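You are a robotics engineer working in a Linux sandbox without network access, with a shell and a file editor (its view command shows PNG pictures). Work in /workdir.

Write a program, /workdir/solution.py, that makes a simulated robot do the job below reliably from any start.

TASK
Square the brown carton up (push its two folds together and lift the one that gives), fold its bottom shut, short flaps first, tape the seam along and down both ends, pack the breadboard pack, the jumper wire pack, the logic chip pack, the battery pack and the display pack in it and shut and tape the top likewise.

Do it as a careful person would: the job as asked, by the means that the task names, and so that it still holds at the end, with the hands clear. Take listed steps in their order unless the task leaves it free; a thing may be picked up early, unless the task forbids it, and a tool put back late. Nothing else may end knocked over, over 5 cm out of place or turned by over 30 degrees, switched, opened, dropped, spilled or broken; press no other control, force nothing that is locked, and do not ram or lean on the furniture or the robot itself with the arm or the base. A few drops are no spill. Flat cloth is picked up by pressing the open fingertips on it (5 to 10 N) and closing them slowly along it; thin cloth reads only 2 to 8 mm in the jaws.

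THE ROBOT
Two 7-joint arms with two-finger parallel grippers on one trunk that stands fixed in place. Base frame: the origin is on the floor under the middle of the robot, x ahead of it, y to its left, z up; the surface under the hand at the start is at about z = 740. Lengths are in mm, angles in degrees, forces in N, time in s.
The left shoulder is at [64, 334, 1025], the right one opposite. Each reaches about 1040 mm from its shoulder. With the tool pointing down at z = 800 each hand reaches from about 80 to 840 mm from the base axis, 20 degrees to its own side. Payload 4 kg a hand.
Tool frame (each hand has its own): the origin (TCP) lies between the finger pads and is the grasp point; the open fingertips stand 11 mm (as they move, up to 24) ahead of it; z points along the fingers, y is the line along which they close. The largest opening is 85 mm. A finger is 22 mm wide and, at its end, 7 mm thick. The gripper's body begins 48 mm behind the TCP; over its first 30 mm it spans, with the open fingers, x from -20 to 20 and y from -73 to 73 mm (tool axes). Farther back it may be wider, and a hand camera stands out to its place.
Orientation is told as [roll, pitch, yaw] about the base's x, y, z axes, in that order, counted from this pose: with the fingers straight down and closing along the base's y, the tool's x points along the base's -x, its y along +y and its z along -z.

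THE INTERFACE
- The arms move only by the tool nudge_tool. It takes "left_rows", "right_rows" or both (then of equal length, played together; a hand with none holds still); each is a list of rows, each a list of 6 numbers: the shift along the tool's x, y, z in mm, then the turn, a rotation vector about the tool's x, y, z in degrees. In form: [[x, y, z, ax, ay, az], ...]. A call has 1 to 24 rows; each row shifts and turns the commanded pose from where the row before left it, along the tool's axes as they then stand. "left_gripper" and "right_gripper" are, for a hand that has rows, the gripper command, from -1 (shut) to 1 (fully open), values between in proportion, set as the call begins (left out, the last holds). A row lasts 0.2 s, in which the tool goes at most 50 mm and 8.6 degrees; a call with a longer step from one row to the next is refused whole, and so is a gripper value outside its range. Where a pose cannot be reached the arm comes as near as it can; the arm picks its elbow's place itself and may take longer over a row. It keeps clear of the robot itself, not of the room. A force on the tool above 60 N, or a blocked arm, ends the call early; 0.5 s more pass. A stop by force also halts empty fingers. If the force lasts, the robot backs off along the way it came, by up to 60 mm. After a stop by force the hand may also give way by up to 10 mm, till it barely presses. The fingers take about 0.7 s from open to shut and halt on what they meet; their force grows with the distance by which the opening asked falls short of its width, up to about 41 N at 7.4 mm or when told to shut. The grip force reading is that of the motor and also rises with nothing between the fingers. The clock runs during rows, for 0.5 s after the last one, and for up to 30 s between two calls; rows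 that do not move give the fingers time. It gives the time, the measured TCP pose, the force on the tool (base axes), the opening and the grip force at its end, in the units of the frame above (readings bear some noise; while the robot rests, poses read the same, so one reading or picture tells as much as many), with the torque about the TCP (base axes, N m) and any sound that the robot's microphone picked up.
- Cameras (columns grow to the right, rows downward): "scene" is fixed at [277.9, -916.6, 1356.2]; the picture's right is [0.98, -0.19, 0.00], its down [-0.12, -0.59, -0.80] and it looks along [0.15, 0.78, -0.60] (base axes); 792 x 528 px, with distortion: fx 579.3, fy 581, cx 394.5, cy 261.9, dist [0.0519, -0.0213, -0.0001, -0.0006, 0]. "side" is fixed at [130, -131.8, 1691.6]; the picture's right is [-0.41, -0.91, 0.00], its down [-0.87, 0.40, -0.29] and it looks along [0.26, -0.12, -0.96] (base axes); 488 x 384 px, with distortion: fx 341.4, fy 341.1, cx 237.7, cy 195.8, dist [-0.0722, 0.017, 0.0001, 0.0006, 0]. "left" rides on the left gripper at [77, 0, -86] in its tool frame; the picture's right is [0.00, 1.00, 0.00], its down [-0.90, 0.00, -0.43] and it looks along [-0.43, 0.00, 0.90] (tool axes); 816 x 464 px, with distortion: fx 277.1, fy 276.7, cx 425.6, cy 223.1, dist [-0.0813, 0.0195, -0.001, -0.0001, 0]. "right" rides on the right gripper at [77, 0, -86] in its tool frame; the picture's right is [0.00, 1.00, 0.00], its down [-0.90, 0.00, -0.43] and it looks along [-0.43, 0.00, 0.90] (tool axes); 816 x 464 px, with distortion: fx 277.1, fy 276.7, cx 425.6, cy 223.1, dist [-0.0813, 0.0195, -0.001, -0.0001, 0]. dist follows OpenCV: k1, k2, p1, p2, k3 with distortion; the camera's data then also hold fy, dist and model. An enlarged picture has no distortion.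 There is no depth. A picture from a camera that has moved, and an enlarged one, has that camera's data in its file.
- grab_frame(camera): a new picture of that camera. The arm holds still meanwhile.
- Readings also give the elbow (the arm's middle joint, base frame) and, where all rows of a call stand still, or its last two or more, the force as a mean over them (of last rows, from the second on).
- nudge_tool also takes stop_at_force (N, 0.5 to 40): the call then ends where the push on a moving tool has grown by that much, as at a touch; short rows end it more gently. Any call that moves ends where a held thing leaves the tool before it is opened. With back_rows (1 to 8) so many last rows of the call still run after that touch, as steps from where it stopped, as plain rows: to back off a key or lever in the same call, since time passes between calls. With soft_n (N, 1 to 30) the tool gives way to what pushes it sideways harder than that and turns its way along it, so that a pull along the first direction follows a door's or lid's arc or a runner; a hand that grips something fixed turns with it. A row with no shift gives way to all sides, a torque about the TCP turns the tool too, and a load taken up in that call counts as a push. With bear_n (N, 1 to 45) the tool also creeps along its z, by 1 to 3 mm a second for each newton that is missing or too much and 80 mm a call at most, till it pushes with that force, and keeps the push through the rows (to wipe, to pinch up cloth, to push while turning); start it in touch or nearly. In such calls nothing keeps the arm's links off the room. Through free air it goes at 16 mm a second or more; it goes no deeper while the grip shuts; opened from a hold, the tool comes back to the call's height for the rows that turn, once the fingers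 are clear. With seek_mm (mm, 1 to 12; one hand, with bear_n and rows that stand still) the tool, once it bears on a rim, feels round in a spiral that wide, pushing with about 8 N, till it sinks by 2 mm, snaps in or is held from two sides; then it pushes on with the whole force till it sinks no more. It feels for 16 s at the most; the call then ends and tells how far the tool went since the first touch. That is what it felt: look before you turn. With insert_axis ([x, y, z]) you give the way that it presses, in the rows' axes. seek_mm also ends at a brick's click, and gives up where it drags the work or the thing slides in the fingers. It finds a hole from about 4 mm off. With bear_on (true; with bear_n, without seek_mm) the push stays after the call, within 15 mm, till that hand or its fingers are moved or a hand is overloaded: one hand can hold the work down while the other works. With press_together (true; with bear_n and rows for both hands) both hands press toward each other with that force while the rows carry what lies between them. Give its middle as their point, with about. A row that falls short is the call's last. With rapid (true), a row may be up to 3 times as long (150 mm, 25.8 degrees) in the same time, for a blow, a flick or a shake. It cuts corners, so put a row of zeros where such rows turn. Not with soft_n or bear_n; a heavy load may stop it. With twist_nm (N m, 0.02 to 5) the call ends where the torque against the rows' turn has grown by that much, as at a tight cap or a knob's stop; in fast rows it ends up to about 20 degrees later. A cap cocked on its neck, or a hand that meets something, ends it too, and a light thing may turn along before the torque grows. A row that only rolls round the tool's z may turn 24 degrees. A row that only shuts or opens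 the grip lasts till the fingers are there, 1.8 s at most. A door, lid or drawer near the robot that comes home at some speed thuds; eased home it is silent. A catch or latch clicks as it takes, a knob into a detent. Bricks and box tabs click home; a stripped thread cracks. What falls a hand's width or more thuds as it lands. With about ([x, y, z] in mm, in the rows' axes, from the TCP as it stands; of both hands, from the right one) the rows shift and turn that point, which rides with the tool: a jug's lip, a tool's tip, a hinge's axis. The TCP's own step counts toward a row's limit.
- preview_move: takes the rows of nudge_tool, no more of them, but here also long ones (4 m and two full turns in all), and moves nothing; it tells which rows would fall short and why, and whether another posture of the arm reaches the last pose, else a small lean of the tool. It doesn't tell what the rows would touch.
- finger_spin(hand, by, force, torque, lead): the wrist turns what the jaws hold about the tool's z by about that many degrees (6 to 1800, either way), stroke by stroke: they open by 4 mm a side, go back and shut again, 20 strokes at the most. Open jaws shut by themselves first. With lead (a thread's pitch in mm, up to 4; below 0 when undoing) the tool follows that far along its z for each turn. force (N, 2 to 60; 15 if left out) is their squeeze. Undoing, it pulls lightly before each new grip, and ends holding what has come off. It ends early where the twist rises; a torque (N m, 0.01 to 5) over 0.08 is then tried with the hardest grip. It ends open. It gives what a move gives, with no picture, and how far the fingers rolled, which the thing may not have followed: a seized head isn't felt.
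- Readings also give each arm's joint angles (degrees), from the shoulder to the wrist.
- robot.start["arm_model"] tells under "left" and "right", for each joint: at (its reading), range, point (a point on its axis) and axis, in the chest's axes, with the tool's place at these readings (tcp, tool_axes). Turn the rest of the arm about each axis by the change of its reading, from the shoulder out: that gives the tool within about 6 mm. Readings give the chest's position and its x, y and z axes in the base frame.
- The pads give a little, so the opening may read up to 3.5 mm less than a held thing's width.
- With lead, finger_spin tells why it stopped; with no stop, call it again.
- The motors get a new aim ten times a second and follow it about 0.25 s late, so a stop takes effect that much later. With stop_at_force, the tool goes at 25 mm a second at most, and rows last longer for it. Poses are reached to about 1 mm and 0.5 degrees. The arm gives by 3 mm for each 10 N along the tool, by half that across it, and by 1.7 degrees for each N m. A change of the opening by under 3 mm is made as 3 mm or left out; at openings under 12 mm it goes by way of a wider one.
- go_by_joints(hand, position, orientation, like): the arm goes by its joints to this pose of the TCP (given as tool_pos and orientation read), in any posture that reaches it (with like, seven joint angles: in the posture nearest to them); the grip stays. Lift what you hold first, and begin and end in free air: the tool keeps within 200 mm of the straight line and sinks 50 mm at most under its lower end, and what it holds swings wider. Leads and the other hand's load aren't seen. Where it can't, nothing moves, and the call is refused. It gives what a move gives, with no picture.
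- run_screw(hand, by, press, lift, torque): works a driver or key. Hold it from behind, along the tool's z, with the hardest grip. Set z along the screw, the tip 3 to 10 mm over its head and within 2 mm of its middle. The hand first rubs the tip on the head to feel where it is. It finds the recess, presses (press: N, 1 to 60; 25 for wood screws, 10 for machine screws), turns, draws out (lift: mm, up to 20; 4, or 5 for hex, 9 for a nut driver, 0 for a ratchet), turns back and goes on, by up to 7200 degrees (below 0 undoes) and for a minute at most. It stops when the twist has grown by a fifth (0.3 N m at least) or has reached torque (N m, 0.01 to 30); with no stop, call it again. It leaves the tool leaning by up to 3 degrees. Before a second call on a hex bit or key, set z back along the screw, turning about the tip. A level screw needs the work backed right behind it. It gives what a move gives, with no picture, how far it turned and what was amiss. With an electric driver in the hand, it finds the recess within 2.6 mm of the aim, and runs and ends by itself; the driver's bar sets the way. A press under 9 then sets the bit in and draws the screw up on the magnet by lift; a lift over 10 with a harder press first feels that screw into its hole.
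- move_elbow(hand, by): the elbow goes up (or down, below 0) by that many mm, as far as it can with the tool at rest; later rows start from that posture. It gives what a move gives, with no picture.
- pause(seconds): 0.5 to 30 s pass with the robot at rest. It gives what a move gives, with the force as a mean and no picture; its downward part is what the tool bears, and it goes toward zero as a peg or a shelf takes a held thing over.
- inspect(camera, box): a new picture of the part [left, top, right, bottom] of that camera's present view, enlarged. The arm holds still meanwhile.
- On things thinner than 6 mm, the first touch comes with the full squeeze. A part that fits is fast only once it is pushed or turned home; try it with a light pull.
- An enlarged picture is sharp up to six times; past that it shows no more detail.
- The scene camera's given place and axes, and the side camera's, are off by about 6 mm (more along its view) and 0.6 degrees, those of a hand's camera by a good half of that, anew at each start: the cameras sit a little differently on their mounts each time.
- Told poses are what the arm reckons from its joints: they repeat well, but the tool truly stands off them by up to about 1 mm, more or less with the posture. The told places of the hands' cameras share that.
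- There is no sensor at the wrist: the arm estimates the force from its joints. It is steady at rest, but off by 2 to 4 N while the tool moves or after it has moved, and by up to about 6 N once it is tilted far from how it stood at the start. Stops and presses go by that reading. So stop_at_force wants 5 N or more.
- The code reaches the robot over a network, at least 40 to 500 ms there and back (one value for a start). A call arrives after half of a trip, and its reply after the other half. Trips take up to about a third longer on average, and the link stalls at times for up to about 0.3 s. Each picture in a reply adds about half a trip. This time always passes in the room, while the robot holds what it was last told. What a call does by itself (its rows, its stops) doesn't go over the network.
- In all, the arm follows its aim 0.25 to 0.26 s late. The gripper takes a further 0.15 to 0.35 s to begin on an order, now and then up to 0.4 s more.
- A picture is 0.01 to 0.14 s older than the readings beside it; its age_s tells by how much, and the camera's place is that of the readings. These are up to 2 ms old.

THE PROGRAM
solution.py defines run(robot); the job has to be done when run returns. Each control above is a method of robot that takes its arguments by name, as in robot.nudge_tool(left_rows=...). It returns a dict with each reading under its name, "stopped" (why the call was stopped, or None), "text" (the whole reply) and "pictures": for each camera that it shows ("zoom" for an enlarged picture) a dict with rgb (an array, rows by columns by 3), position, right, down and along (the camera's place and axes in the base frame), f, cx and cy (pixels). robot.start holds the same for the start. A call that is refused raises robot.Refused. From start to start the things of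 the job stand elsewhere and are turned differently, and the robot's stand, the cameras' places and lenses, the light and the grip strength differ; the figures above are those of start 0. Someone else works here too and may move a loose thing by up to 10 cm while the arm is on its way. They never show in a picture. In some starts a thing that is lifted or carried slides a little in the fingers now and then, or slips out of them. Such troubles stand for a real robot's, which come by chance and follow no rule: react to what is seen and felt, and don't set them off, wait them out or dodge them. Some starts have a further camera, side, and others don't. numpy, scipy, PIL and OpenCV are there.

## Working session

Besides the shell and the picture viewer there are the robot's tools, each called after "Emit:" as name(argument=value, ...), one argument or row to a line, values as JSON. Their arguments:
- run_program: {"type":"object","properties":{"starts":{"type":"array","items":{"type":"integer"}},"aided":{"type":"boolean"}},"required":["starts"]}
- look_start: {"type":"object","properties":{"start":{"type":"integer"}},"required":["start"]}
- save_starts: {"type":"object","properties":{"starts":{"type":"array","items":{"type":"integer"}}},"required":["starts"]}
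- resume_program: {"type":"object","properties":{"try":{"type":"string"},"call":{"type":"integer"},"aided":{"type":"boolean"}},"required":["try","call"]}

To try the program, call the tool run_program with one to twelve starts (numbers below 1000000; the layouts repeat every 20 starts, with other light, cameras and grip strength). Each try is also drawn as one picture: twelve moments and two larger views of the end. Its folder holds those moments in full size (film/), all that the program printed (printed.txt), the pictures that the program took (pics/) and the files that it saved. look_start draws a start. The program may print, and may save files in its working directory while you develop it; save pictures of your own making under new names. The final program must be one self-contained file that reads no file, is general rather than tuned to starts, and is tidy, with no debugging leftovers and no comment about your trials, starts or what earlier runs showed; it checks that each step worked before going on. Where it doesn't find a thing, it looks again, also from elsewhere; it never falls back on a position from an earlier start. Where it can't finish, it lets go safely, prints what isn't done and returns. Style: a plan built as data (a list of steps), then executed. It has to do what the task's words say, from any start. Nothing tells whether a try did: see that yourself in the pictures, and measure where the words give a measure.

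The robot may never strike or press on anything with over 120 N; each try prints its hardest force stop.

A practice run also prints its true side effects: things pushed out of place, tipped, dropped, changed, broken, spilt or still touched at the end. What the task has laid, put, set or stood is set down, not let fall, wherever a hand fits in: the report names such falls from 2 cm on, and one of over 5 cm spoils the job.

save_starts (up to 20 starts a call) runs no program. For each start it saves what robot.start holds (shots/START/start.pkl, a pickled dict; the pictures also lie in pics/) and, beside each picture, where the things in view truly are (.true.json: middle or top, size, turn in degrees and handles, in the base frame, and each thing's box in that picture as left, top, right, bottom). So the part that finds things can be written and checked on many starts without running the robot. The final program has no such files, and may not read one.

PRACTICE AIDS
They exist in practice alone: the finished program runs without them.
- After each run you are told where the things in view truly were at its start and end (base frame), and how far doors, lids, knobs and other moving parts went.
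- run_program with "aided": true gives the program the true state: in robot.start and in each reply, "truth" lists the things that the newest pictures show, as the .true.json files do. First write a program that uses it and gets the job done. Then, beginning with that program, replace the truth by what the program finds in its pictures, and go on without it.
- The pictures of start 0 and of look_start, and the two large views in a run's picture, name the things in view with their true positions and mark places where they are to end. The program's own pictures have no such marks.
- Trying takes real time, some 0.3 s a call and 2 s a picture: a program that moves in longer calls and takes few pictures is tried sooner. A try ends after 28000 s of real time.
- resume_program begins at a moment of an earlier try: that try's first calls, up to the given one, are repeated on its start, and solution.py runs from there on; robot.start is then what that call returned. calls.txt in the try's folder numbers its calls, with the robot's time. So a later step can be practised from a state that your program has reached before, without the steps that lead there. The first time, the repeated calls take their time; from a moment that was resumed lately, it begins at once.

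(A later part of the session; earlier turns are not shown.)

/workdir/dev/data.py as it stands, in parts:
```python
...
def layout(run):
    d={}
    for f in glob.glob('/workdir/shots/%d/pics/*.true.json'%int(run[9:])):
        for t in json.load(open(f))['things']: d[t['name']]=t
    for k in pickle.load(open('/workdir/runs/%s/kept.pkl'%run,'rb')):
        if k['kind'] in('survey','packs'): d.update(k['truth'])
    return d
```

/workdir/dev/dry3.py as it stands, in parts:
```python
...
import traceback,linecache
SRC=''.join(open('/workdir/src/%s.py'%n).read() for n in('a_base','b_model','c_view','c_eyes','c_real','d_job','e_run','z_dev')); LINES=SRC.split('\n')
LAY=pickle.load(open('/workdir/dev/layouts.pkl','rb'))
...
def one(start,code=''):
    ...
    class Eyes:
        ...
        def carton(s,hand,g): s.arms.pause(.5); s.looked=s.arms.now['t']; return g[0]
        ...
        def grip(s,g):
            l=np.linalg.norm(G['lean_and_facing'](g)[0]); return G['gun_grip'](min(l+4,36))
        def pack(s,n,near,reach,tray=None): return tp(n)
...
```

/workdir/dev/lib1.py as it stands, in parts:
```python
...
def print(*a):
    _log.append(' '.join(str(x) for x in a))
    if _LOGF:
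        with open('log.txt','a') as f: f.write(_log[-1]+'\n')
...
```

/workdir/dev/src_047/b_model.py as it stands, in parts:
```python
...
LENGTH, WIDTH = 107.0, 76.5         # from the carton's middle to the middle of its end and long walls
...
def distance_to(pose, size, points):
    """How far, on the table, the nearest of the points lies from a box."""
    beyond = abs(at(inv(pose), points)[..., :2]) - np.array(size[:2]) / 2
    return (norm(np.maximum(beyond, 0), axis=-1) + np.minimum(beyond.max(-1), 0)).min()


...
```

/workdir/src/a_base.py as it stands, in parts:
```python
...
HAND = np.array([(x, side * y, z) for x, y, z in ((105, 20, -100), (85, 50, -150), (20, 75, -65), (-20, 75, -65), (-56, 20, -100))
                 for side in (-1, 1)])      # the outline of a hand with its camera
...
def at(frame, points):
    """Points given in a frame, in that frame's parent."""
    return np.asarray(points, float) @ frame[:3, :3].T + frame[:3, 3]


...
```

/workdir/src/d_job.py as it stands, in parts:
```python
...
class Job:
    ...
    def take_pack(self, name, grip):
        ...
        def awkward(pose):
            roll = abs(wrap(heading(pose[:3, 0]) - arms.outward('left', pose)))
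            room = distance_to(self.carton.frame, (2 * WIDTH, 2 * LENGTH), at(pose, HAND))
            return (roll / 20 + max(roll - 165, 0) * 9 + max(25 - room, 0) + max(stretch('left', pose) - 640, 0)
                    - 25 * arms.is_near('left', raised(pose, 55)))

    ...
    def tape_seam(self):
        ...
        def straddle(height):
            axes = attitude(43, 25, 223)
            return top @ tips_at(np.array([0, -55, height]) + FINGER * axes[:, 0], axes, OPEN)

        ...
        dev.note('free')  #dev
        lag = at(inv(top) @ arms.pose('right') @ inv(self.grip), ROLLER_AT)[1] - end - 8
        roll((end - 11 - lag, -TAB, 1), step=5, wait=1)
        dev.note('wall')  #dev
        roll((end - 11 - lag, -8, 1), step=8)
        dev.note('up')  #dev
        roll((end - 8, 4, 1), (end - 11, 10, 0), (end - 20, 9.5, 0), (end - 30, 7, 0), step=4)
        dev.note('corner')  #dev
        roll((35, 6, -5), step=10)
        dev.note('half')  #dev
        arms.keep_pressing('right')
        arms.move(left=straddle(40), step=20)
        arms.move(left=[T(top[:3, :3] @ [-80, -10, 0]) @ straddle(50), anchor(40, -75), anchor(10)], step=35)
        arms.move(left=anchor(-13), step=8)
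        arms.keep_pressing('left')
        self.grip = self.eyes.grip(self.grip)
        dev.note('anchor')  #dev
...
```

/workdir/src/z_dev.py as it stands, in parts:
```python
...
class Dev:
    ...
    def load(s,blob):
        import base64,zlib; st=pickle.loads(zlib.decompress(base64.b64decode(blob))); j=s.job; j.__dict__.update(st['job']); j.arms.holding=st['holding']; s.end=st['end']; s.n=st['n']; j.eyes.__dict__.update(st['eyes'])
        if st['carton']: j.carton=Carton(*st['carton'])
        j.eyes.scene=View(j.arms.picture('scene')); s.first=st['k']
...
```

```bash
cd /workdir && grep -H "leant" runs/04[4-8]*/log.txt | sed 's/runs.//; s/.log.txt//' | cut -c1-140; awk '$1>=399 && $1<=406' runs/048_start10/joints.txt | tr '\n' ';'; echo; grep -h "TXT" runs/047*/log.txt | sed 's/TXT#[0-9]*//; s/[0-9.]\+/N/g' | sort | uniq -c | sort -rn | cut -c1-150 | head -20; cat dev/col.py | head -50
```

```text
044_start13:  TXT#49 the left forearm leant on something, up to 4 N
047_start10:  TXT#400 the right upper arm leant on something, up to 6 N
047_start10:  TXT#402 the right upper arm leant on something, up to 32 N
047_start8:  TXT#391 the right upper arm leant on something, up to 15 N
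048_start10:  TXT#403 the right upper arm leant on something, up to 26 N
048_start10:  TXT#404 the right upper arm leant on something, up to 9 N
399 l 90 54 32 69 -4 50 -63;399 r -59 15 -1 114 -43 40 88;400 l 90 54 32 69 -4 50 -63;400 r 6 11 10 98 -26 71 -21;401 l 90 54 32 69 -4 50 -63;401 r 5 42 8 66 -41 104 -46;403 l 90 54 32 70 -4 49 -63;403 r 5 46 3 66 -36 98 -48;404 l 90 54 32 69 -4 50 -63;404 r 4 44 3 70 -36 96 -45;405 l 90 54 32 69 -4 50 -63;405 r 4 42 3 67 -36 101 -48;406 l 90 54 32 69 -4 50 -63;406 r 2 38 3 70 -35 102 -48;
     83    heard: rip
     36    stopped in row N (left hand): touch
     34    stopped in row N (right hand): touch
     26    stopped in row N (left hand): the held thing left the tool; the commanded pose is now the measured one
     24    stopped in row N (right hand): the held thing left the tool; the commanded pose is now the measured one
     15    heard: snap
     13    heard: rip, rip
     12    heard: rip, rip, rip, rip
      7    heard: rip, snap, rip
      4    heard: rip, rip, rip
      3    the right upper arm leant on something, up to N N
      1    left hand out of reach, approached as far as the arm can: row N (row N: joint N at its end (N is at the shoulder); short by N mm and N degr
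      1    heard: snap, rip, snap, rip, snap
"""sphere models"""
from lib1 import *
def hand(w):
    S=[]; a=tip_ahead(w)
    for s in (1,-1):
        for z in (a-5,a-15,a-25):
            for x in (-6,6): S.append((x,s*(w/2+4),z,5))
        o=63+(75-63)*w/85
        for t in (0,.33,.66,1):
            for x in (-10,10): S.append((x,s*((w/2+12)*(1-t)+(o-10)*t),-22-48*t,10))
    for z in (-75,-100,-130): S.append((0,0,z,38))
    for y in (-8,8):
        for z in (-98,-115): S.append((-44,y,z,13))
    S.append((84,0,-102,22)); S.append((55,0,-110,12))
    for y in (-25,25): S.append((60,y,-155,25))
    for z in (-170,-205,-240,-275,-309): S.append((0,0,z,47))
    return np.array(S,float)
def gun():
    S=[]
    for a in range(0,360,30):
        for z in (-14,14): S.append((37+40*cos(a),7+40*sin(a),z,15))
    for z in (-16,0,14): S.append((141.5,-51.5,z,12.5))
    for t in (.25,.5,.75): S.append((141.5-70*t,-51.5+25*t,-20,10))
    for x in range(-140,-30,20): S.append((x,-19,0,14))
    return np.array(S,float)
def put(S,P): return np.c_[S[:,:3]@P[:3,:3].T+P[:3,3],S[:,3]]
def limb(a,b,r,n=7): return np.array([list(a+(b-a)*t)+[r] for t in np.linspace(0,1,n)])
def gap(A,B):
    d=np.linalg.norm(A[:,None,:3]-B[None,:,:3],axis=2)-A[:,None,3]-B[None,:,3]; i,j=np.unravel_index(d.argmin(),d.shape); return d[i,j],A[i,:3],B[j,:3]
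def arm(h,P,q,w):
    sg=SG[h]; a,b=np.radians(q[0]*sg[0]),np.radians(q[1]*sg[1]); E=SH[h]+L1*np.array([np.cos(a)*np.sin(b),np.sin(a)*np.sin(b),np.cos(b)]); W=P[:3,3]-L3*P[:3,2]
    return np.vstack([put(hand(w),P),limb(W,E,48),limb(E,SH[h],52)])
```

```bash
cd /workdir && sed -i "s/return G\['gun_grip'\](min(l+4,36))/return G['gun_grip'](G.get('SLID',36) if l>25 else l)/" dev/dry3.py && cp src/d_job.py /tmp/d_job.bak && for p in "43, 25, 223:-55" "30, 25, 210:-55" "22, 25, 202:-55" "30, 25, 210:-45"; do a=${p%%:*}; u=${p##*:}; sed "s/attitude(43, 25, 223)/attitude($a)/; s/np.array(\[0, -55, height\])/np.array([0, $u, height])/" /tmp/d_job.bak > src/d_job.py; for l in 33 46; do echo "== $p lean $l"; ./py dev/dry3.py 0,7,10,11,17,5 "dev.last=5; SLID=$l" | grep "^tape_seam" | grep -v "jump\|-carton" | cut -d'|' -f1,3 | cut -d'[' -f1 | sed 's/tape_seam://' | awk '{printf "%s %s %s %s; ", $1,$2,$5,$6}'; echo; done; done; cp /tmp/d_job.bak src/d_job.py
```

```text
== 43, 25, 223:-55 lean 33
1526 hands 7:-27 0:-25; 1528 hands 7:-27 0:-24; 1531 hands 7:-25 0:-23; 1533 hands 7:-22 0:-20; 1535 hands 7:-23 0:-20; 1537 hands 7:-16 0:-13; 1540 hands 7:3 0:5; 1555 r-joint 0:2 7:2; 
== 43, 25, 223:-55 lean 46
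1526 hands 7:-36 0:-33; 1528 hands 7:-42 0:-40; 1531 hands 7:-41 0:-39; 1533 hands 7:-38 0:-36; 1535 hands 7:-38 0:-36; 1537 hands 7:-26 0:-24; 1540 hands 7:-9 0:-7; 1541 hands 7:2 0:4; 
== 30, 25, 210:-55 lean 33
1526 hands 7:1 0:3; 1528 hands 7:-2 0:1; 1531 hands 7:-0 0:2; 1533 hands 7:4 0:6; 1535 hands 7:3 0:6; 1555 r-joint 0:2 7:2; 
== 30, 25, 210:-55 lean 46
1526 hands 7:-7 0:-5; 1528 hands 7:-14 0:-12; 1531 hands 7:-13 0:-11; 1533 hands 7:-10 0:-8; 1535 hands 7:-10 0:-7; 1537 hands 7:1 0:4; 
== 22, 25, 202:-55 lean 33
1555 r-joint 0:2 7:2; 
== 22, 25, 202:-55 lean 46
1528 hands 7:3 0:5; 1531 hands 7:4 0:6; 1533 hands 7:7 ; 1535 hands 7:8 ; 
== 30, 25, 210:-45 lean 33
1528 hands 7:6 ; 1531 hands 7:7 ; 1555 r-joint 0:2 7:2; 
== 30, 25, 210:-45 lean 46
1526 hands 7:1 0:4; 1528 hands 7:-6 0:-4; 1531 hands 7:-5 0:-3; 1533 hands 7:-1 0:1; 1535 hands 7:-1 0:1; 
```

```bash
cd /workdir && sed -i "s/attitude(43, 25, 223)/attitude(31, 25, 211)/; s/np.array(\[0, -55, height\])/np.array([-7, -48, height])/; s/roll((35, 6, -5), step=10)/roll((37, 6, -5), step=10)/" src/d_job.py && ./py dev/dry3.py all "SLID=44" | grep -v "jump\|-carton\|lay_gun.*r-joint\|tumble.*joint" | cut -c1-200
```

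```text
times [719, 665, 713, 680, 741, 726, 673, 746, 752, 731, 731, 722, 718, 710, 697, 720, 729, 732, 736, 744]
tumble:1232/8 l-tray | both([(carrier(1), 3), (carrier(1, 20) | n=2 4:1 7:2 
tumble:1232/8 l-pack | both([(carrier(1), 3), (carrier(1, 20) | n=1 4:3 26
take_pack:1418 l-leaflet | if arms.move(left=hold, step=6, stop_a | n=1 2:-14 35
take_pack:1425 l-leaflet | arms.move(left=raised(hold, 40), step= | n=1 2:-8 35
tape_seam:1526 hands | roll((end + 10, 30, -5), (end + 12, 5, | n=3 7:0 4:0 0:3 [[227.0, -251.0, 1192.0], [81, 49, 16, 64, 8, 52, -51], [-6, 38, -1, 59, -37, 110, -54]]
tape_seam:1528 hands | roll((end + 8, -TAB, 1), step=25) | n=11 7:-5 4:-5 0:-3 17:7 16:7 [[227.0, -251.0, 1192.0], [81, 49, 16, 64, 8, 52, -51], [-4, 42, -1, 61, -35, 106, -54]]
tape_seam:1531 hands | roll((end - 11 - lag, -TAB, 1), step=5 | n=11 7:-5 4:-5 0:-2 17:8 16:8 [[227.0, -251.0, 1192.0], [81, 49, 16, 64, 8, 52, -51], [-5, 42, -1, 62, -35, 106, -53]]
tape_seam:1533 hands | roll((end - 11 - lag, -8, 1), step=8) | n=3 7:-2 4:-2 0:1 [[227.0, -251.0, 1192.0], [81, 49, 16, 64, 8, 52, -51], [-6, 40, -1, 64, -35, 106, -52]]
tape_seam:1535 hands | roll((end - 8, 4, 1), (end - 11, 10, 0 | n=3 7:-2 4:-2 0:1 [[227.0, -251.0, 1192.0], [81, 49, 16, 64, 8, 52, -51], [-5, 39, -1, 58, -36, 112, -57]]
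```

```bash
cd /workdir && python3 - <<'E'
import pickle
L=pickle.load(open('/workdir/dev/layouts.pkl','rb'))
for s in range(20):
    l=L[s]['L']; f=l.get('carton leaflet'); t=l['black goods tray']
    print(s,'front %d'%L[s]['edges'][0],'leaf',f and [int(x) for x in f['centre'][:2]],f and f['yaw'],'tray',[int(x) for x in t['centre'][:2]],'maxpack x',max(int(l[n]['centre'][0]) for n in l if n.endswith('pack')))
print(f['size'],f.get('tilt'))
names={}
for s in range(20):
    for n,v in L[s]['L'].items():
        if 'carton' not in n and not n.endswith(' pack'): names.setdefault(n,[0,v['size']])[0]+=1
print(names)
E
```

```text
0 front 232 leaf None None tray [395, -20] maxpack x 488
1 front 276 leaf None None tray [449, 40] maxpack x 559
2 front 280 leaf None None tray [491, 127] maxpack x 577
3 front 228 leaf [700, -138] -101.0 tray [396, 64] maxpack x 482
4 front 228 leaf None None tray [492, 9] maxpack x 538
5 front 276 leaf [719, -111] -72.0 tray [403, 93] maxpack x 451
6 front 280 leaf None None tray [464, 87] maxpack x 564
7 front 232 leaf None None tray [410, 11] maxpack x 463
8 front 224 leaf [711, -78] -108.0 tray [355, 219] maxpack x 414
9 front 276 leaf None None tray [508, 51] maxpack x 562
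10 front 232 leaf [683, -153] -85.0 tray [438, 112] maxpack x 496
11 front 328 leaf None None tray [525, 8] maxpack x 621
12 front 280 leaf None None tray [467, 38] maxpack x 576
13 front 280 leaf None None tray [450, 74] maxpack x 544
14 front 232 leaf None None tray [391, 153] maxpack x 499
15 front 280 leaf None None tray [463, 113] maxpack x 564
16 front 232 leaf None None tray [483, 117] maxpack x 528
17 front 232 leaf None None tray [405, 84] maxpack x 499
18 front 228 leaf None None tray [423, 106] maxpack x 522
19 front 228 leaf None None tray [396, 109] maxpack x 439Traceback (most recent call last):
  File "<stdin>", line 6, in <module>
TypeError: 'NoneType' object is not subscriptable
```

```bash
cd /workdir && ls shots | tr '\n' ' '; cat > dev/others.py <<'E'
from data import *
names={}
for s in range(20):
    L={}
    for f in glob.glob('/workdir/shots/%d/pics/*.true.json'%s):
        d=json.load(open(f)); 
        for t in (d if isinstance(d,list) else d.get('things',[])): L[t['name']]=t
    print(s,'; '.join('%s(%d,%d)h%d'%(n.replace(' module',''),*t['centre'][:2],t['size'][2]) for n,t in L.items() if 'brown' not in n and not n.endswith(' pack') and 'tray' not in n and 'gun' not in n)[:190])
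E
./py dev/others.py
```

```text
0 1 10 11 12 13 14 15 16 17 18 19 2 3 4 5 6 7 8 9 0 orange resistor(528,198)h45
1 
2 orange resistor(578,348)h45; link(629,348)h45; transistor(680,348)h45
3 orange resistor(528,298)h45; link(579,343)h45; transistor(630,298)h45
4 
5 orange resistor(680,293)h45; link(629,293)h45; transistor(680,248)h45; carton leaflet(719,-111)h265
6 orange resistor(578,298)h45
7 orange resistor(528,198)h45; link(579,198)h45
8 orange resistor(528,348)h45; link(579,393)h45; carton leaflet(711,-78)h265; transistor(630,348)h45
9 orange resistor(578,248)h45; link(629,248)h45
10 carton leaflet(683,-153)h265; orange resistor(528,298)h45; link(579,298)h45; transistor(630,298)h45
11 transistor(628,338)h45
12 transistor(578,288)h45; orange resistor(629,288)h45
13 
14 orange resistor(528,298)h45; link(579,298)h45; transistor(630,298)h45
15 orange resistor(578,348)h45
16 
17 
18 orange resistor(528,298)h45
19 orange resistor(579,338)h45; link(579,293)h45; transistor(528,338)h45
```

View /workdir/shots/2/pics/000_scene.png

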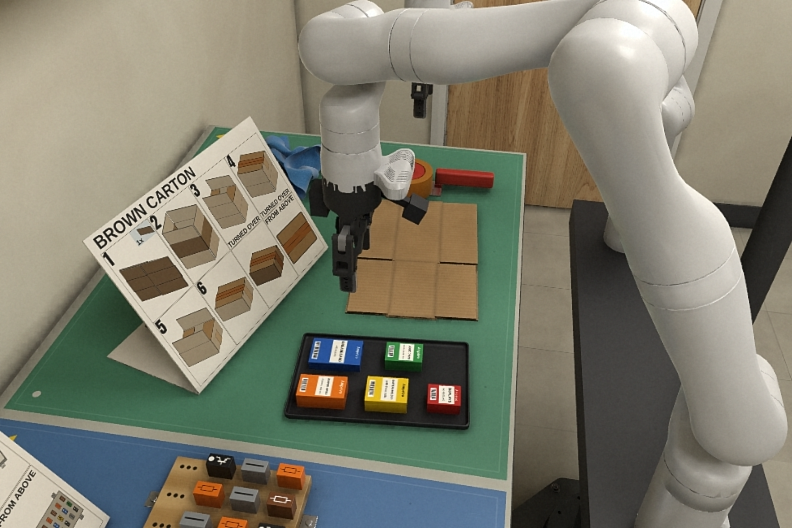

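```bash
cd /workdir && python3 - <<'E'
def sub(f,a,b):
    p='/workdir/src/'+f; s=open(p).read(); assert s.count(a)==1,(f,a,s.count(a)); open(p,'w').write(s.replace(a,b))
sub('d_job.py','''            room = distance_to(self.carton.frame, (2 * WIDTH, 2 * LENGTH), at(pose, HAND))
''','''            room = min(distance_to(self.carton.frame, (2 * WIDTH, 2 * LENGTH), at(pose, HAND)),
                       self.front + 430 - at(pose, HAND)[:, 0].max())
''')
E
./py dev/dry3.py all | grep -v "jump\|-carton\|lay_gun.*r-joint\|tumble.*joint\|tape_seam" | cut -c1-200; ./build
```

```text
times [715, 660, 720, 670, 736, 721, 669, 742, 738, 726, 727, 716, 714, 705, 687, 715, 724, 719, 731, 742]
tumble:1232/8 l-tray | both([(carrier(1), 3), (carrier(1, 20) | n=2 4:1 7:2 
tumble:1232/8 l-pack | both([(carrier(1), 3), (carrier(1, 20) | n=1 4:3 26
```

Emit:
run_program(
  starts=[1,2,3,5,6,7,11,14,15,19],
  aided=true,
)

```text
start 1: the program ran to its end; ended at 911 s after 485 calls; force stops 0; side effects: none; picture: runs/049_start1/film.png
truly, at the start (base frame, mm): brown carton middle [486.0, -227.0, 742.0], turned -90.0 degrees; breadboard pack middle [363.0, 66.0, 753.0], turned -81.0 degrees; brown carton inside top [446.0, -227.0, 818.0], turned -90.0 degrees; jumper wire pack middle [368.0, -19.0, 758.0], turned -81.0 degrees; logic chip pack middle [477.0, 87.0, 756.0], turned -81.0 degrees; battery pack middle [469.0, 1.0, 757.0], turned -81.0 degrees; display pack middle [559.0, 16.0, 755.0], turned -81.0 degrees; brown carton back wall middle [485.0, -376.0, 751.0], turned to 178.0 degrees (shut 90.0, open 0.0); brown carton back top flap middle [569.0, -377.0, 751.0], turned to 0.0 degrees (shut 90.0, open 0.0); brown carton right wall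 middle [485.0, -407.0, 744.0], turned to 2.0 degrees (shut 90.0, open 0.0); brown carton back bottom flap middle [402.0, -376.0, 751.0], turned to 0.0 degrees (shut 90.0, open 0.0); brown carton right top flap middle [565.0, -407.0, 744.0], turned to -0.0 degrees (shut 90.0, open 0.0); brown carton left wall middle [486.0, -196.0, 748.0], turned to 2.0 degrees (shut 90.0, open 0.0); brown carton front top flap middle [569.0, -227.0, 742.0], turned to 0.0 degrees (shut 90.0, open 0.0); brown carton right bottom flap middle [405.0, -406.0, 744.0], turned to -0.0 degrees (shut 90.0, open 0.0); brown carton left top flap middle [566.0, -197.0, 748.0], turned to 0.0 degrees (shut 90.0, open 0.0)
truly, at the end (base frame, mm): brown carton middle [371.0, -182.0, 787.0], turned 39.0 degrees; breadboard pack middle [450.0, -221.0, 756.0], turned 129.0 degrees; brown carton inside top [419.0, -242.0, 748.0], turned 39.0 degrees; jumper wire pack middle [372.0, -279.0, 761.0], turned -51.0 degrees; logic chip pack middle [377.0, -275.0, 787.0], turned -51.0 degrees; battery pack middle [448.0, -216.0, 778.0], turned 129.0 degrees; display pack middle [452.0, -214.0, 802.0], turned 128.0 degrees; brown carton right top flap middle [473.0, -199.0, 829.0], turned to 90.0 degrees (shut 90.0, open 0.0); brown carton right wall middle [503.0, -174.0, 787.0], turned to 89.1 degrees (shut 90.0, open 0.0); red tape gun middle [458.0, -589.0, 769.0], turned -1.0 degrees; brown carton front top flap middle [395.0, -212.0, 833.0], turned to 90.3 degrees (shut 90.0, open 0.0); brown carton back top flap middle [445.0, -271.0, 833.0], turned to 90.2 degrees (shut 90.0, open 0.0); black goods tray middle [449.0, 40.0, 746.0], turned -80.0 degrees; carton leaflet middle [794.0, -114.0, 873.0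], turned -84.0 degrees; brown carton back wall middle [469.0, -301.0, 787.0], turned to 90.9 degrees (shut 90.0, open 0.0); brown carton front bottom flap middle [395.0, -212.0, 742.0], turned to 90.0 degrees (shut 90.0, open 0.0)
truly, parts that move: brown carton back wall turns from 90 (shut) to 0 (open) degrees: 178 at the start, 45.1 to 178 on the way, 90.9 at the end; brown carton back top flap turns from 90 (shut) to 0 (open) degrees: 0 at the start, -1.2 to 90.3 on the way, 90.2 at the end; brown carton right wall turns from 90 (shut) to 0 (open) degrees: 2 at the start, 2 to 134.9 on the way, 89.1 at the end; brown carton back bottom flap turns from 90 (shut) to 0 (open) degrees: 0 at the start, 0 to 90.3 on the way, 90 at the end; brown carton right top flap turns from 90 (shut) to 0 (open) degrees: -0 at the start, -0 to 99.7 on the way, 90 at the end; brown carton left wall turns from 90 (shut) to 0 (open) degrees: 2 at the start, 2 to 134.9 on the way, 89.1 at the end; brown carton front top flap turns from 90 (shut) to 0 (open) degrees: 0 at the start, -2.5 to 90.3 on the way, 90.3 at the end; brown carton right bottom flap turns from 90 (shut) to 0 (open) degrees: -0 at the start, -0 to 123.9 on the way, 89.7 at the end
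Could not tape the bottom: the tape is missing on the near end.
Could not tape the top: the tape does not hold the flaps shut.
Could not tape the top: the right hand lost what it held.
The carton is packed, and taped at the bottom and at the top.

start 2: the program ran to its end; ended at 920 s after 508 calls; force stops 0; side effects: none; picture: runs/049_start2/film.png
truly, at the start (base frame, mm): brown carton middle [473.0, -131.0, 742.0], turned -85.0 degrees; breadboard pack middle [575.0, 95.0, 753.0], turned 95.0 degrees; brown carton inside top [434.0, -134.0, 818.0], turned -85.0 degrees; jumper wire pack middle [577.0, 180.0, 758.0], turned 95.0 degrees; logic chip pack middle [460.0, 82.0, 756.0], turned 95.0 degrees; battery pack middle [475.0, 168.0, 757.0], turned 95.0 degrees; display pack middle [384.0, 160.0, 755.0], turned 95.0 degrees; black goods tray middle [491.0, 127.0, 746.0], turned 95.0 degrees; brown carton back wall middle [486.0, -280.0, 751.0], turned to 178.0 degrees (shut 90.0, open 0.0); orange resistor module middle [578.0, 348.0, 767.0], turned -90.0 degrees; brown carton back bottom flap middle [403.0, -288.0, 751.0], turned to 0.0 degrees (shut 90.0, open 0.0); brown carton back top flap middle [570.0, -273.0, 751.0], turned to 0.0 degrees (shut 90.0, open 0.0); link module middle [629.0, 348.0, 767.0], turned -90.0 degrees; brown resistor module middle [578.0, 393.0, 767.0], turned -90.0 degrees; brown carton left wall middle [471.0, -101.0, 748.0], turned to 2.0 degrees (shut 90.0, open 0.0); transistor module middle [680.0, 348.0, 767.0], turned -90.0 degrees
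truly, at the end (base frame, mm): brown carton middle [364.0, -183.0, 787.0], turned 40.0 degrees; breadboard pack middle [443.0, -217.0, 756.0], turned -50.0 degrees; brown carton inside top [413.0, -242.0, 748.0], turned 40.0 degrees; jumper wire pack middle [372.0, -276.0, 761.0], turned -50.0 degrees; logic chip pack middle [376.0, -274.0, 787.0], turned 131.0 degrees; battery pack middle [442.0, -217.0, 778.0], turned -50.0 degrees; display pack middle [443.0, -217.0, 802.0], turned -50.0 degrees; brown carton right top flap middle [469.0, -197.0, 829.0], turned to 90.0 degrees (shut 90.0, open 0.0); brown carton right wall middle [497.0, -172.0, 787.0], turned to 87.6 degrees (shut 90.0, open 0.0); red tape gun middle [498.0, -446.0, 769.0], turned 1.0 degrees; brown carton front top flap middle [388.0, -212.0, 833.0], turned to 90.3 degrees (shut 90.0, open 0.0); brown carton back top flap middle [442.0, -268.0, 833.0], turned to 90.2 degrees (shut 90.0, open 0.0); brown carton back wall middle [467.0, -297.0, 787.0], turned to 92.4 degrees (shut 90.0, open 0.0); brown carton left top flap middle [362.0, -283.0, 829.0], turned to 90.0 degrees (shut 90.0, open 0.0); brown carton left wall middle [333.0, -309.0, 787.0], turned to 87.6 degrees (shut 90.0, open 0.0); brown carton front bottom flap middle [388.0, -212.0, 742.0], turned to 90.0 degrees (shut 90.0, open 0.0)
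truly, parts that move: brown carton back wall turns from 90 (shut) to 0 (open) degrees: 178 at the start, 45.2 to 178 on the way, 92.4 at the end; brown carton back bottom flap turns from 90 (shut) to 0 (open) degrees: 0 at the start, -0.1 to 90.3 on the way, 90 at the end; brown carton back top flap turns from 90 (shut) to 0 (open) degrees: 0 at the start, -1.4 to 90.3 on the way, 90.2 at the end; brown carton left wall turns from 90 (shut) to 0 (open) degrees: 2 at the start, 2 to 134.8 on the way, 87.6 at the end; brown carton left bottom flap turns from 90 (shut) to 0 (open) degrees: 0 at the start, 0 to 123 on the way, 89.7 at the end; brown carton front bottom flap turns from 90 (shut) to 0 (open) degrees: 0 at the start, 0 to 90.3 on the way, 90 at the end; brown carton left top flap turns from 90 (shut) to 0 (open) degrees: 0 at the start, 0 to 100.2 on the way, 90 at the end; brown carton front top flap turns from 90 (shut) to 0 (open) degrees: 0 at the start, -1.4 to 90.3 on the way, 90.3 at the end
Could not tape the bottom: the tape is missing on the seam.
Could not tape the top: the tape is missing on the near end.
The carton is packed, and taped at the bottom and at the top.

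start 3: the program ran to its end; ended at 890 s after 512 calls; force stops 0; side effects: none; picture: runs/049_start3/film.png
truly, at the start (base frame, mm): brown carton middle [407.0, -173.0, 742.0], turned -80.0 degrees; breadboard pack middle [480.0, 31.0, 753.0], turned 95.0 degrees; brown carton inside top [368.0, -180.0, 818.0], turned -80.0 degrees; jumper wire pack middle [482.0, 117.0, 758.0], turned 95.0 degrees; logic chip pack middle [365.0, 18.0, 756.0], turned 95.0 degrees; battery pack middle [379.0, 104.0, 757.0], turned 95.0 degrees; display pack middle [289.0, 96.0, 755.0], turned 95.0 degrees; orange resistor module middle [528.0, 298.0, 767.0], turned -90.0 degrees; link module middle [579.0, 298.0, 767.0], turned -90.0 degrees; transistor module middle [630.0, 298.0, 767.0], turned -90.0 degrees; brown resistor module middle [528.0, 343.0, 767.0], turned -90.0 degrees; brown carton back top flap middle [516.0, -306.0, 751.0], turned to 0.0 degrees (shut 90.0, open 0.0); link module middle [579.0, 343.0, 767.0], turned -90.0 degrees; brown carton right top flap middle [517.0, -337.0, 744.0], turned to -0.0 degrees (shut 90.0, open 0.0); black goods tray middle [396.0, 64.0, 746.0], turned 95.0 degrees; brown carton back wall middle [433.0, -321.0, 751.0], turned to 178.0 degrees (shut 90.0, open 0.0)
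truly, at the end (base frame, mm): brown carton middle [333.0, -187.0, 787.0], turned 44.0 degrees; breadboard pack middle [414.0, -217.0, 756.0], turned -46.0 degrees; brown carton inside top [387.0, -242.0, 748.0], turned 44.0 degrees; jumper wire pack middle [349.0, -276.0, 761.0], turned 134.0 degrees; logic chip pack middle [350.0, -276.0, 787.0], turned 134.0 degrees; battery pack middle [414.0, -215.0, 778.0], turned -46.0 degrees; display pack middle [412.0, -216.0, 802.0], turned -46.0 degrees; brown carton right top flap middle [438.0, -193.0, 829.0], turned to 90.0 degrees (shut 90.0, open 0.0); brown carton right wall middle [465.0, -166.0, 787.0], turned to 88.4 degrees (shut 90.0, open 0.0); red tape gun middle [454.0, -551.0, 769.0], turned 1.0 degrees; carton leaflet middle [700.0, -138.0, 873.0], turned -101.0 degrees; brown carton front top flap middle [360.0, -214.0, 833.0], turned to 90.3 degrees (shut 90.0, open 0.0); brown carton back top flap middle [417.0, -267.0, 833.0], turned to 90.2 degrees (shut 90.0, open 0.0); black goods tray middle [396.0, 64.0, 746.0], turned 95.0 degrees; brown carton back wall middle [443.0, -294.0, 787.0], turned to 91.6 degrees (shut 90.0, open 0.0); brown carton front bottom flap middle [360.0, -214.0, 742.0], turned to 90.0 degrees (shut 90.0, open 0.0)
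truly, parts that move: brown carton back top flap turns from 90 (shut) to 0 (open) degrees: 0 at the start, -0.9 to 90.3 on the way, 90.2 at the end; brown carton right top flap turns from 90 (shut) to 0 (open) degrees: -0 at the start, -0 to 99.8 on the way, 90 at the end; brown carton back wall turns from 90 (shut) to 0 (open) degrees: 178 at the start, 45.2 to 178 on the way, 91.6 at the end; brown carton left wall turns from 90 (shut) to 0 (open) degrees: 2 at the start, 2 to 134.8 on the way, 88.4 at the end; brown carton left top flap turns from 90 (shut) to 0 (open) degrees: 0 at the start, 0 to 100.8 on the way, 90 at the end; brown carton front top flap turns from 90 (shut) to 0 (open) degrees: 0 at the start, -1.9 to 90.3 on the way, 90.3 at the end; brown carton left bottom flap turns from 90 (shut) to 0 (open) degrees: 0 at the start, 0 to 123.5 on the way, 89.7 at the end; brown carton front bottom flap turns from 90 (shut) to 0 (open) degrees: 0 at the start, 0 to 90.3 on the way, 90 at the end
Could not tape the bottom: the tape is missing on the near end.
Could not tape the bottom: the tape is missing on the near end.
Could not tape the top: the tape is missing on the near end.
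The carton is packed, and taped at the bottom and at the top.

start 5: the program ran to its end; ended at 227 s after 130 calls; force stops 0; side effects: none; picture: runs/049_start5/film.png
truly, at the start (base frame, mm): brown carton middle [447.0, -223.0, 742.0], turned -59.0 degrees; breadboard pack middle [366.0, 11.0, 753.0], turned 2.0 degrees; brown carton inside top [413.0, -244.0, 818.0], turned -59.0 degrees; jumper wire pack middle [451.0, 5.0, 758.0], turned 2.0 degrees; logic chip pack middle [360.0, 126.0, 756.0], turned 2.0 degrees; battery pack middle [445.0, 107.0, 757.0], turned 2.0 degrees; display pack middle [441.0, 198.0, 755.0], turned 2.0 degrees; orange resistor module middle [578.0, 248.0, 767.0], turned -90.0 degrees; link module middle [629.0, 248.0, 767.0], turned -90.0 degrees; black goods tray middle [403.0, 93.0, 746.0], turned 2.0 degrees; brown resistor module middle [578.0, 293.0, 767.0], turned -90.0 degrees; transistor module middle [680.0, 248.0, 767.0], turned -90.0 degrees; link module middle [629.0, 293.0, 767.0], turned -90.0 degrees; carton leaflet middle [719.0, -111.0, 873.0], turned -72.0 degrees; brown carton back wall middle [524.0, -352.0, 751.0], turned to 178.0 degrees (shut 90.0, open 0.0); orange resistor module middle [680.0, 293.0, 767.0], turned -90.0 degrees
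truly, at the end (base frame, mm): brown carton middle [417.0, -236.0, 895.0], turned -100.0 degrees; breadboard pack middle [366.0, 11.0, 753.0], turned 2.0 degrees; brown carton inside top [456.0, -243.0, 819.0], turned -100.0 degrees; jumper wire pack middle [451.0, 5.0, 758.0], turned 2.0 degrees; logic chip pack middle [360.0, 126.0, 756.0], turned 2.0 degrees; battery pack middle [445.0, 107.0, 757.0], turned 2.0 degrees; display pack middle [441.0, 198.0, 755.0], turned 2.0 degrees; brown carton front top flap middle [334.0, -221.0, 896.0], turned to -0.2 degrees (shut 90.0, open 0.0); brown carton front bottom flap middle [499.0, -251.0, 895.0], turned to 0.1 degrees (shut 90.0, open 0.0); brown carton left wall middle [436.0, -130.0, 819.0], turned to 90.1 degrees (shut 90.0, open 0.0); brown carton left top flap middle [357.0, -116.0, 819.0], turned to -0.0 degrees (shut 90.0, open 0.0); red tape gun middle [510.0, -573.0, 769.0], turned -19.0 degrees; brown carton left bottom flap middle [515.0, -145.0, 819.0], turned to -0.0 degrees (shut 90.0, open 0.0); brown carton right bottom flap middle [476.0, -355.0, 819.0], turned to -0.0 degrees (shut 90.0, open 0.0); brown carton right wall middle [397.0, -340.0, 818.0], turned to 90.1 degrees (shut 90.0, open 0.0); brown carton right top flap middle [319.0, -326.0, 819.0], turned to -0.0 degrees (shut 90.0, open 0.0)
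truly, parts that move: brown carton back wall turns from 90 (shut) to 0 (open) degrees: 178 at the start, 45.1 to 178 on the way, 89.9 at the end; brown carton left wall turns from 90 (shut) to 0 (open) degrees: 2 at the start, 2 to 134.9 on the way, 90.1 at the end; brown carton left top flap turns from 90 (shut) to 0 (open) degrees: 0 at the start, 0 to 0 on the way, -0 at the end; brown carton front top flap turns from 90 (shut) to 0 (open) degrees: 0 at the start, -0.2 to 0.7 on the way, -0.2 at the end; brown carton left bottom flap turns from 90 (shut) to 0 (open) degrees: 0 at the start, 0 to 0 on the way, -0 at the end; brown carton front bottom flap turns from 90 (shut) to 0 (open) degrees: 0 at the start, 0 to 0.1 on the way, 0.1 at the end; brown carton back bottom flap turns from 90 (shut) to 0 (open) degrees: 0 at the start, 0 to 0.4 on the way, 0.4 at the end; brown carton right bottom flap turns from 90 (shut) to 0 (open) degrees: -0 at the start, -0 to -0 on the way, -0 at the end
Could not stand it bottom up: go_by_joints was refused: it found no way there; nothing moved.
Could not fold the short bottom flaps: a pose was out of reach.
Could not fold the short bottom flaps: a pose was out of reach.
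Could not fold the short bottom flaps: a pose was out of reach.
Could not fold the short bottom flaps: a pose was out of reach.
Not done: fold the short bottom flaps; fold the long bottom flaps; tape the bottom; put the tape gun down; turn the carton on its end; turn the carton on its bottom; pack the breadboard pack; pack the jumper wire pack; pack the logic chip pack; pack the battery pack; pack the display pack; fold the short top flaps; fold the long top flaps; tape the top; put the tape gun down.

start 6: the program ran to its end; ended at 857 s after 471 calls; force stops 0; side effects: none; picture: runs/049_start6/film.png
truly, at the start (base frame, mm): brown carton middle [434.0, -194.0, 742.0], turned -108.0 degrees; breadboard pack middle [388.0, 134.0, 753.0], turned -96.0 degrees; brown carton inside top [396.0, -181.0, 818.0], turned -108.0 degrees; jumper wire pack middle [370.0, 51.0, 758.0], turned -96.0 degrees; logic chip pack middle [503.0, 125.0, 756.0], turned -96.0 degrees; battery pack middle [473.0, 44.0, 757.0], turned -96.0 degrees; display pack middle [564.0, 35.0, 755.0], turned -96.0 degrees; brown carton back top flap middle [466.0, -363.0, 751.0], turned to 0.0 degrees (shut 90.0, open 0.0); brown carton right top flap middle [453.0, -390.0, 744.0], turned to -0.0 degrees (shut 90.0, open 0.0); brown carton back wall middle [386.0, -336.0, 751.0], turned to 178.0 degrees (shut 90.0, open 0.0); brown carton front top flap middle [513.0, -220.0, 742.0], turned to 0.0 degrees (shut 90.0, open 0.0); orange resistor module middle [578.0, 298.0, 767.0], turned -90.0 degrees; red tape gun middle [523.0, -579.0, 769.0], turned -5.0 degrees; brown carton left top flap middle [519.0, -191.0, 748.0], turned to 0.0 degrees (shut 90.0, open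 0.0); black goods tray middle [464.0, 87.0, 746.0], turned -96.0 degrees; brown carton back bottom flap middle [307.0, -310.0, 751.0], turned to 0.0 degrees (shut 90.0, open 0.0)
truly, at the end (base frame, mm): brown carton middle [372.0, -184.0, 787.0], turned 39.0 degrees; breadboard pack middle [454.0, -221.0, 756.0], turned 130.0 degrees; brown carton inside top [421.0, -243.0, 748.0], turned 39.0 degrees; jumper wire pack middle [375.0, -278.0, 761.0], turned -51.0 degrees; logic chip pack middle [383.0, -273.0, 787.0], turned -51.0 degrees; battery pack middle [452.0, -215.0, 778.0], turned 129.0 degrees; display pack middle [457.0, -216.0, 802.0], turned 130.0 degrees; brown carton right top flap middle [476.0, -200.0, 829.0], turned to 90.0 degrees (shut 90.0, open 0.0); brown carton right wall middle [505.0, -175.0, 787.0], turned to 88.5 degrees (shut 90.0, open 0.0); red tape gun middle [524.0, -578.0, 769.0], turned -6.0 degrees; brown carton front top flap middle [397.0, -214.0, 833.0], turned to 90.3 degrees (shut 90.0, open 0.0); brown carton back top flap middle [448.0, -271.0, 833.0], turned to 90.2 degrees (shut 90.0, open 0.0); brown carton back wall middle [472.0, -301.0, 787.0], turned to 91.5 degrees (shut 90.0, open 0.0); black goods tray middle [464.0, 87.0, 746.0], turned -96.0 degrees; carton leaflet middle [816.0, -67.0, 873.0], turned -101.0 degrees; brown carton front bottom flap middle [397.0, -214.0, 742.0], turned to 90.0 degrees (shut 90.0, open 0.0)
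truly, parts that move: brown carton back top flap turns from 90 (shut) to 0 (open) degrees: 0 at the start, -1.8 to 90.3 on the way, 90.2 at the end; brown carton right top flap turns from 90 (shut) to 0 (open) degrees: -0 at the start, -0 to 100 on the way, 90 at the end; brown carton back wall turns from 90 (shut) to 0 (open) degrees: 178 at the start, 45.1 to 178 on the way, 91.5 at the end; brown carton front top flap turns from 90 (shut) to 0 (open) degrees: 0 at the start, -2.4 to 90.3 on the way, 90.3 at the end; brown carton left top flap turns from 90 (shut) to 0 (open) degrees: 0 at the start, 0 to 100 on the way, 90 at the end; brown carton back bottom flap turns from 90 (shut) to 0 (open) degrees: 0 at the start, 0 to 90.3 on the way, 90 at the end; brown carton left wall turns from 90 (shut) to 0 (open) degrees: 2 at the start, 2 to 134.9 on the way, 88.5 at the end; brown carton left bottom flap turns from 90 (shut) to 0 (open) degrees: 0 at the start, 0 to 124.3 on the way, 89.7 at the end
Could not tape the bottom: the tape is missing on the seam.
Could not tape the top: the tape is missing on the near end.
The carton is packed, and taped at the bottom and at the top.

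start 7: the program ran to its end; ended at 942 s after 469 calls; force stops 0; side effects: none; picture: runs/049_start7/film.png
truly, at the start (base frame, mm): brown carton middle [386.0, -276.0, 742.0], turned -84.0 degrees; breadboard pack middle [463.0, 83.0, 753.0], turned 170.0 degrees; brown carton inside top [347.0, -280.0, 818.0], turned -84.0 degrees; jumper wire pack middle [381.0, 107.0, 758.0], turned 170.0 degrees; logic chip pack middle [446.0, -30.0, 756.0], turned 170.0 degrees; battery pack middle [366.0, 5.0, 757.0], turned 170.0 degrees; display pack middle [351.0, -84.0, 755.0], turned 170.0 degrees; black goods tray middle [410.0, 11.0, 746.0], turned 170.0 degrees; brown carton back top flap middle [485.0, -417.0, 751.0], turned to 0.0 degrees (shut 90.0, open 0.0); orange resistor module middle [528.0, 198.0, 767.0], turned -90.0 degrees; brown carton back wall middle [401.0, -425.0, 751.0], turned to 178.0 degrees (shut 90.0, open 0.0); brown carton right wall middle [404.0, -455.0, 744.0], turned to 2.0 degrees (shut 90.0, open 0.0); red tape gun middle [435.0, -593.0, 769.0], turned 2.0 degrees; brown carton left wall middle [383.0, -246.0, 748.0], turned to 2.0 degrees (shut 90.0, open 0.0); link module middle [579.0, 198.0, 767.0], turned -90.0 degrees; brown carton left top flap middle [463.0, -238.0, 748.0], turned to 0.0 degrees (shut 90.0, open 0.0)
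truly, at the end (base frame, mm): brown carton middle [338.0, -231.0, 787.0], turned 39.0 degrees; brown carton inside top [386.0, -291.0, 748.0], turned 39.0 degrees; jumper wire pack middle [341.0, -331.0, 761.0], turned -51.0 degrees; logic chip pack middle [343.0, -325.0, 787.0], turned 129.0 degrees; battery pack middle [419.0, -265.0, 778.0], turned 130.0 degrees; display pack middle [415.0, -267.0, 802.0], turned -50.0 degrees; brown carton right top flap middle [441.0, -247.0, 829.0], turned to 90.0 degrees (shut 90.0, open 0.0); brown carton right wall middle [471.0, -223.0, 787.0], turned to 88.9 degrees (shut 90.0, open 0.0); red tape gun middle [436.0, -593.0, 769.0], turned 1.0 degrees; brown carton front top flap middle [362.0, -261.0, 833.0], turned to 90.3 degrees (shut 90.0, open 0.0); brown carton back top flap middle [413.0, -319.0, 833.0], turned to 90.2 degrees (shut 90.0, open 0.0); carton leaflet middle [735.0, -204.0, 873.0], turned -70.0 degrees; black goods tray middle [410.0, 11.0, 746.0], turned 170.0 degrees; brown carton back wall middle [437.0, -349.0, 787.0], turned to 91.1 degrees (shut 90.0, open 0.0); brown carton front bottom flap middle [362.0, -261.0, 742.0], turned to 90.0 degrees (shut 90.0, open 0.0); brown carton back bottom flap middle [413.0, -319.0, 742.0], turned to 90.0 degrees (shut 90.0, open 0.0)
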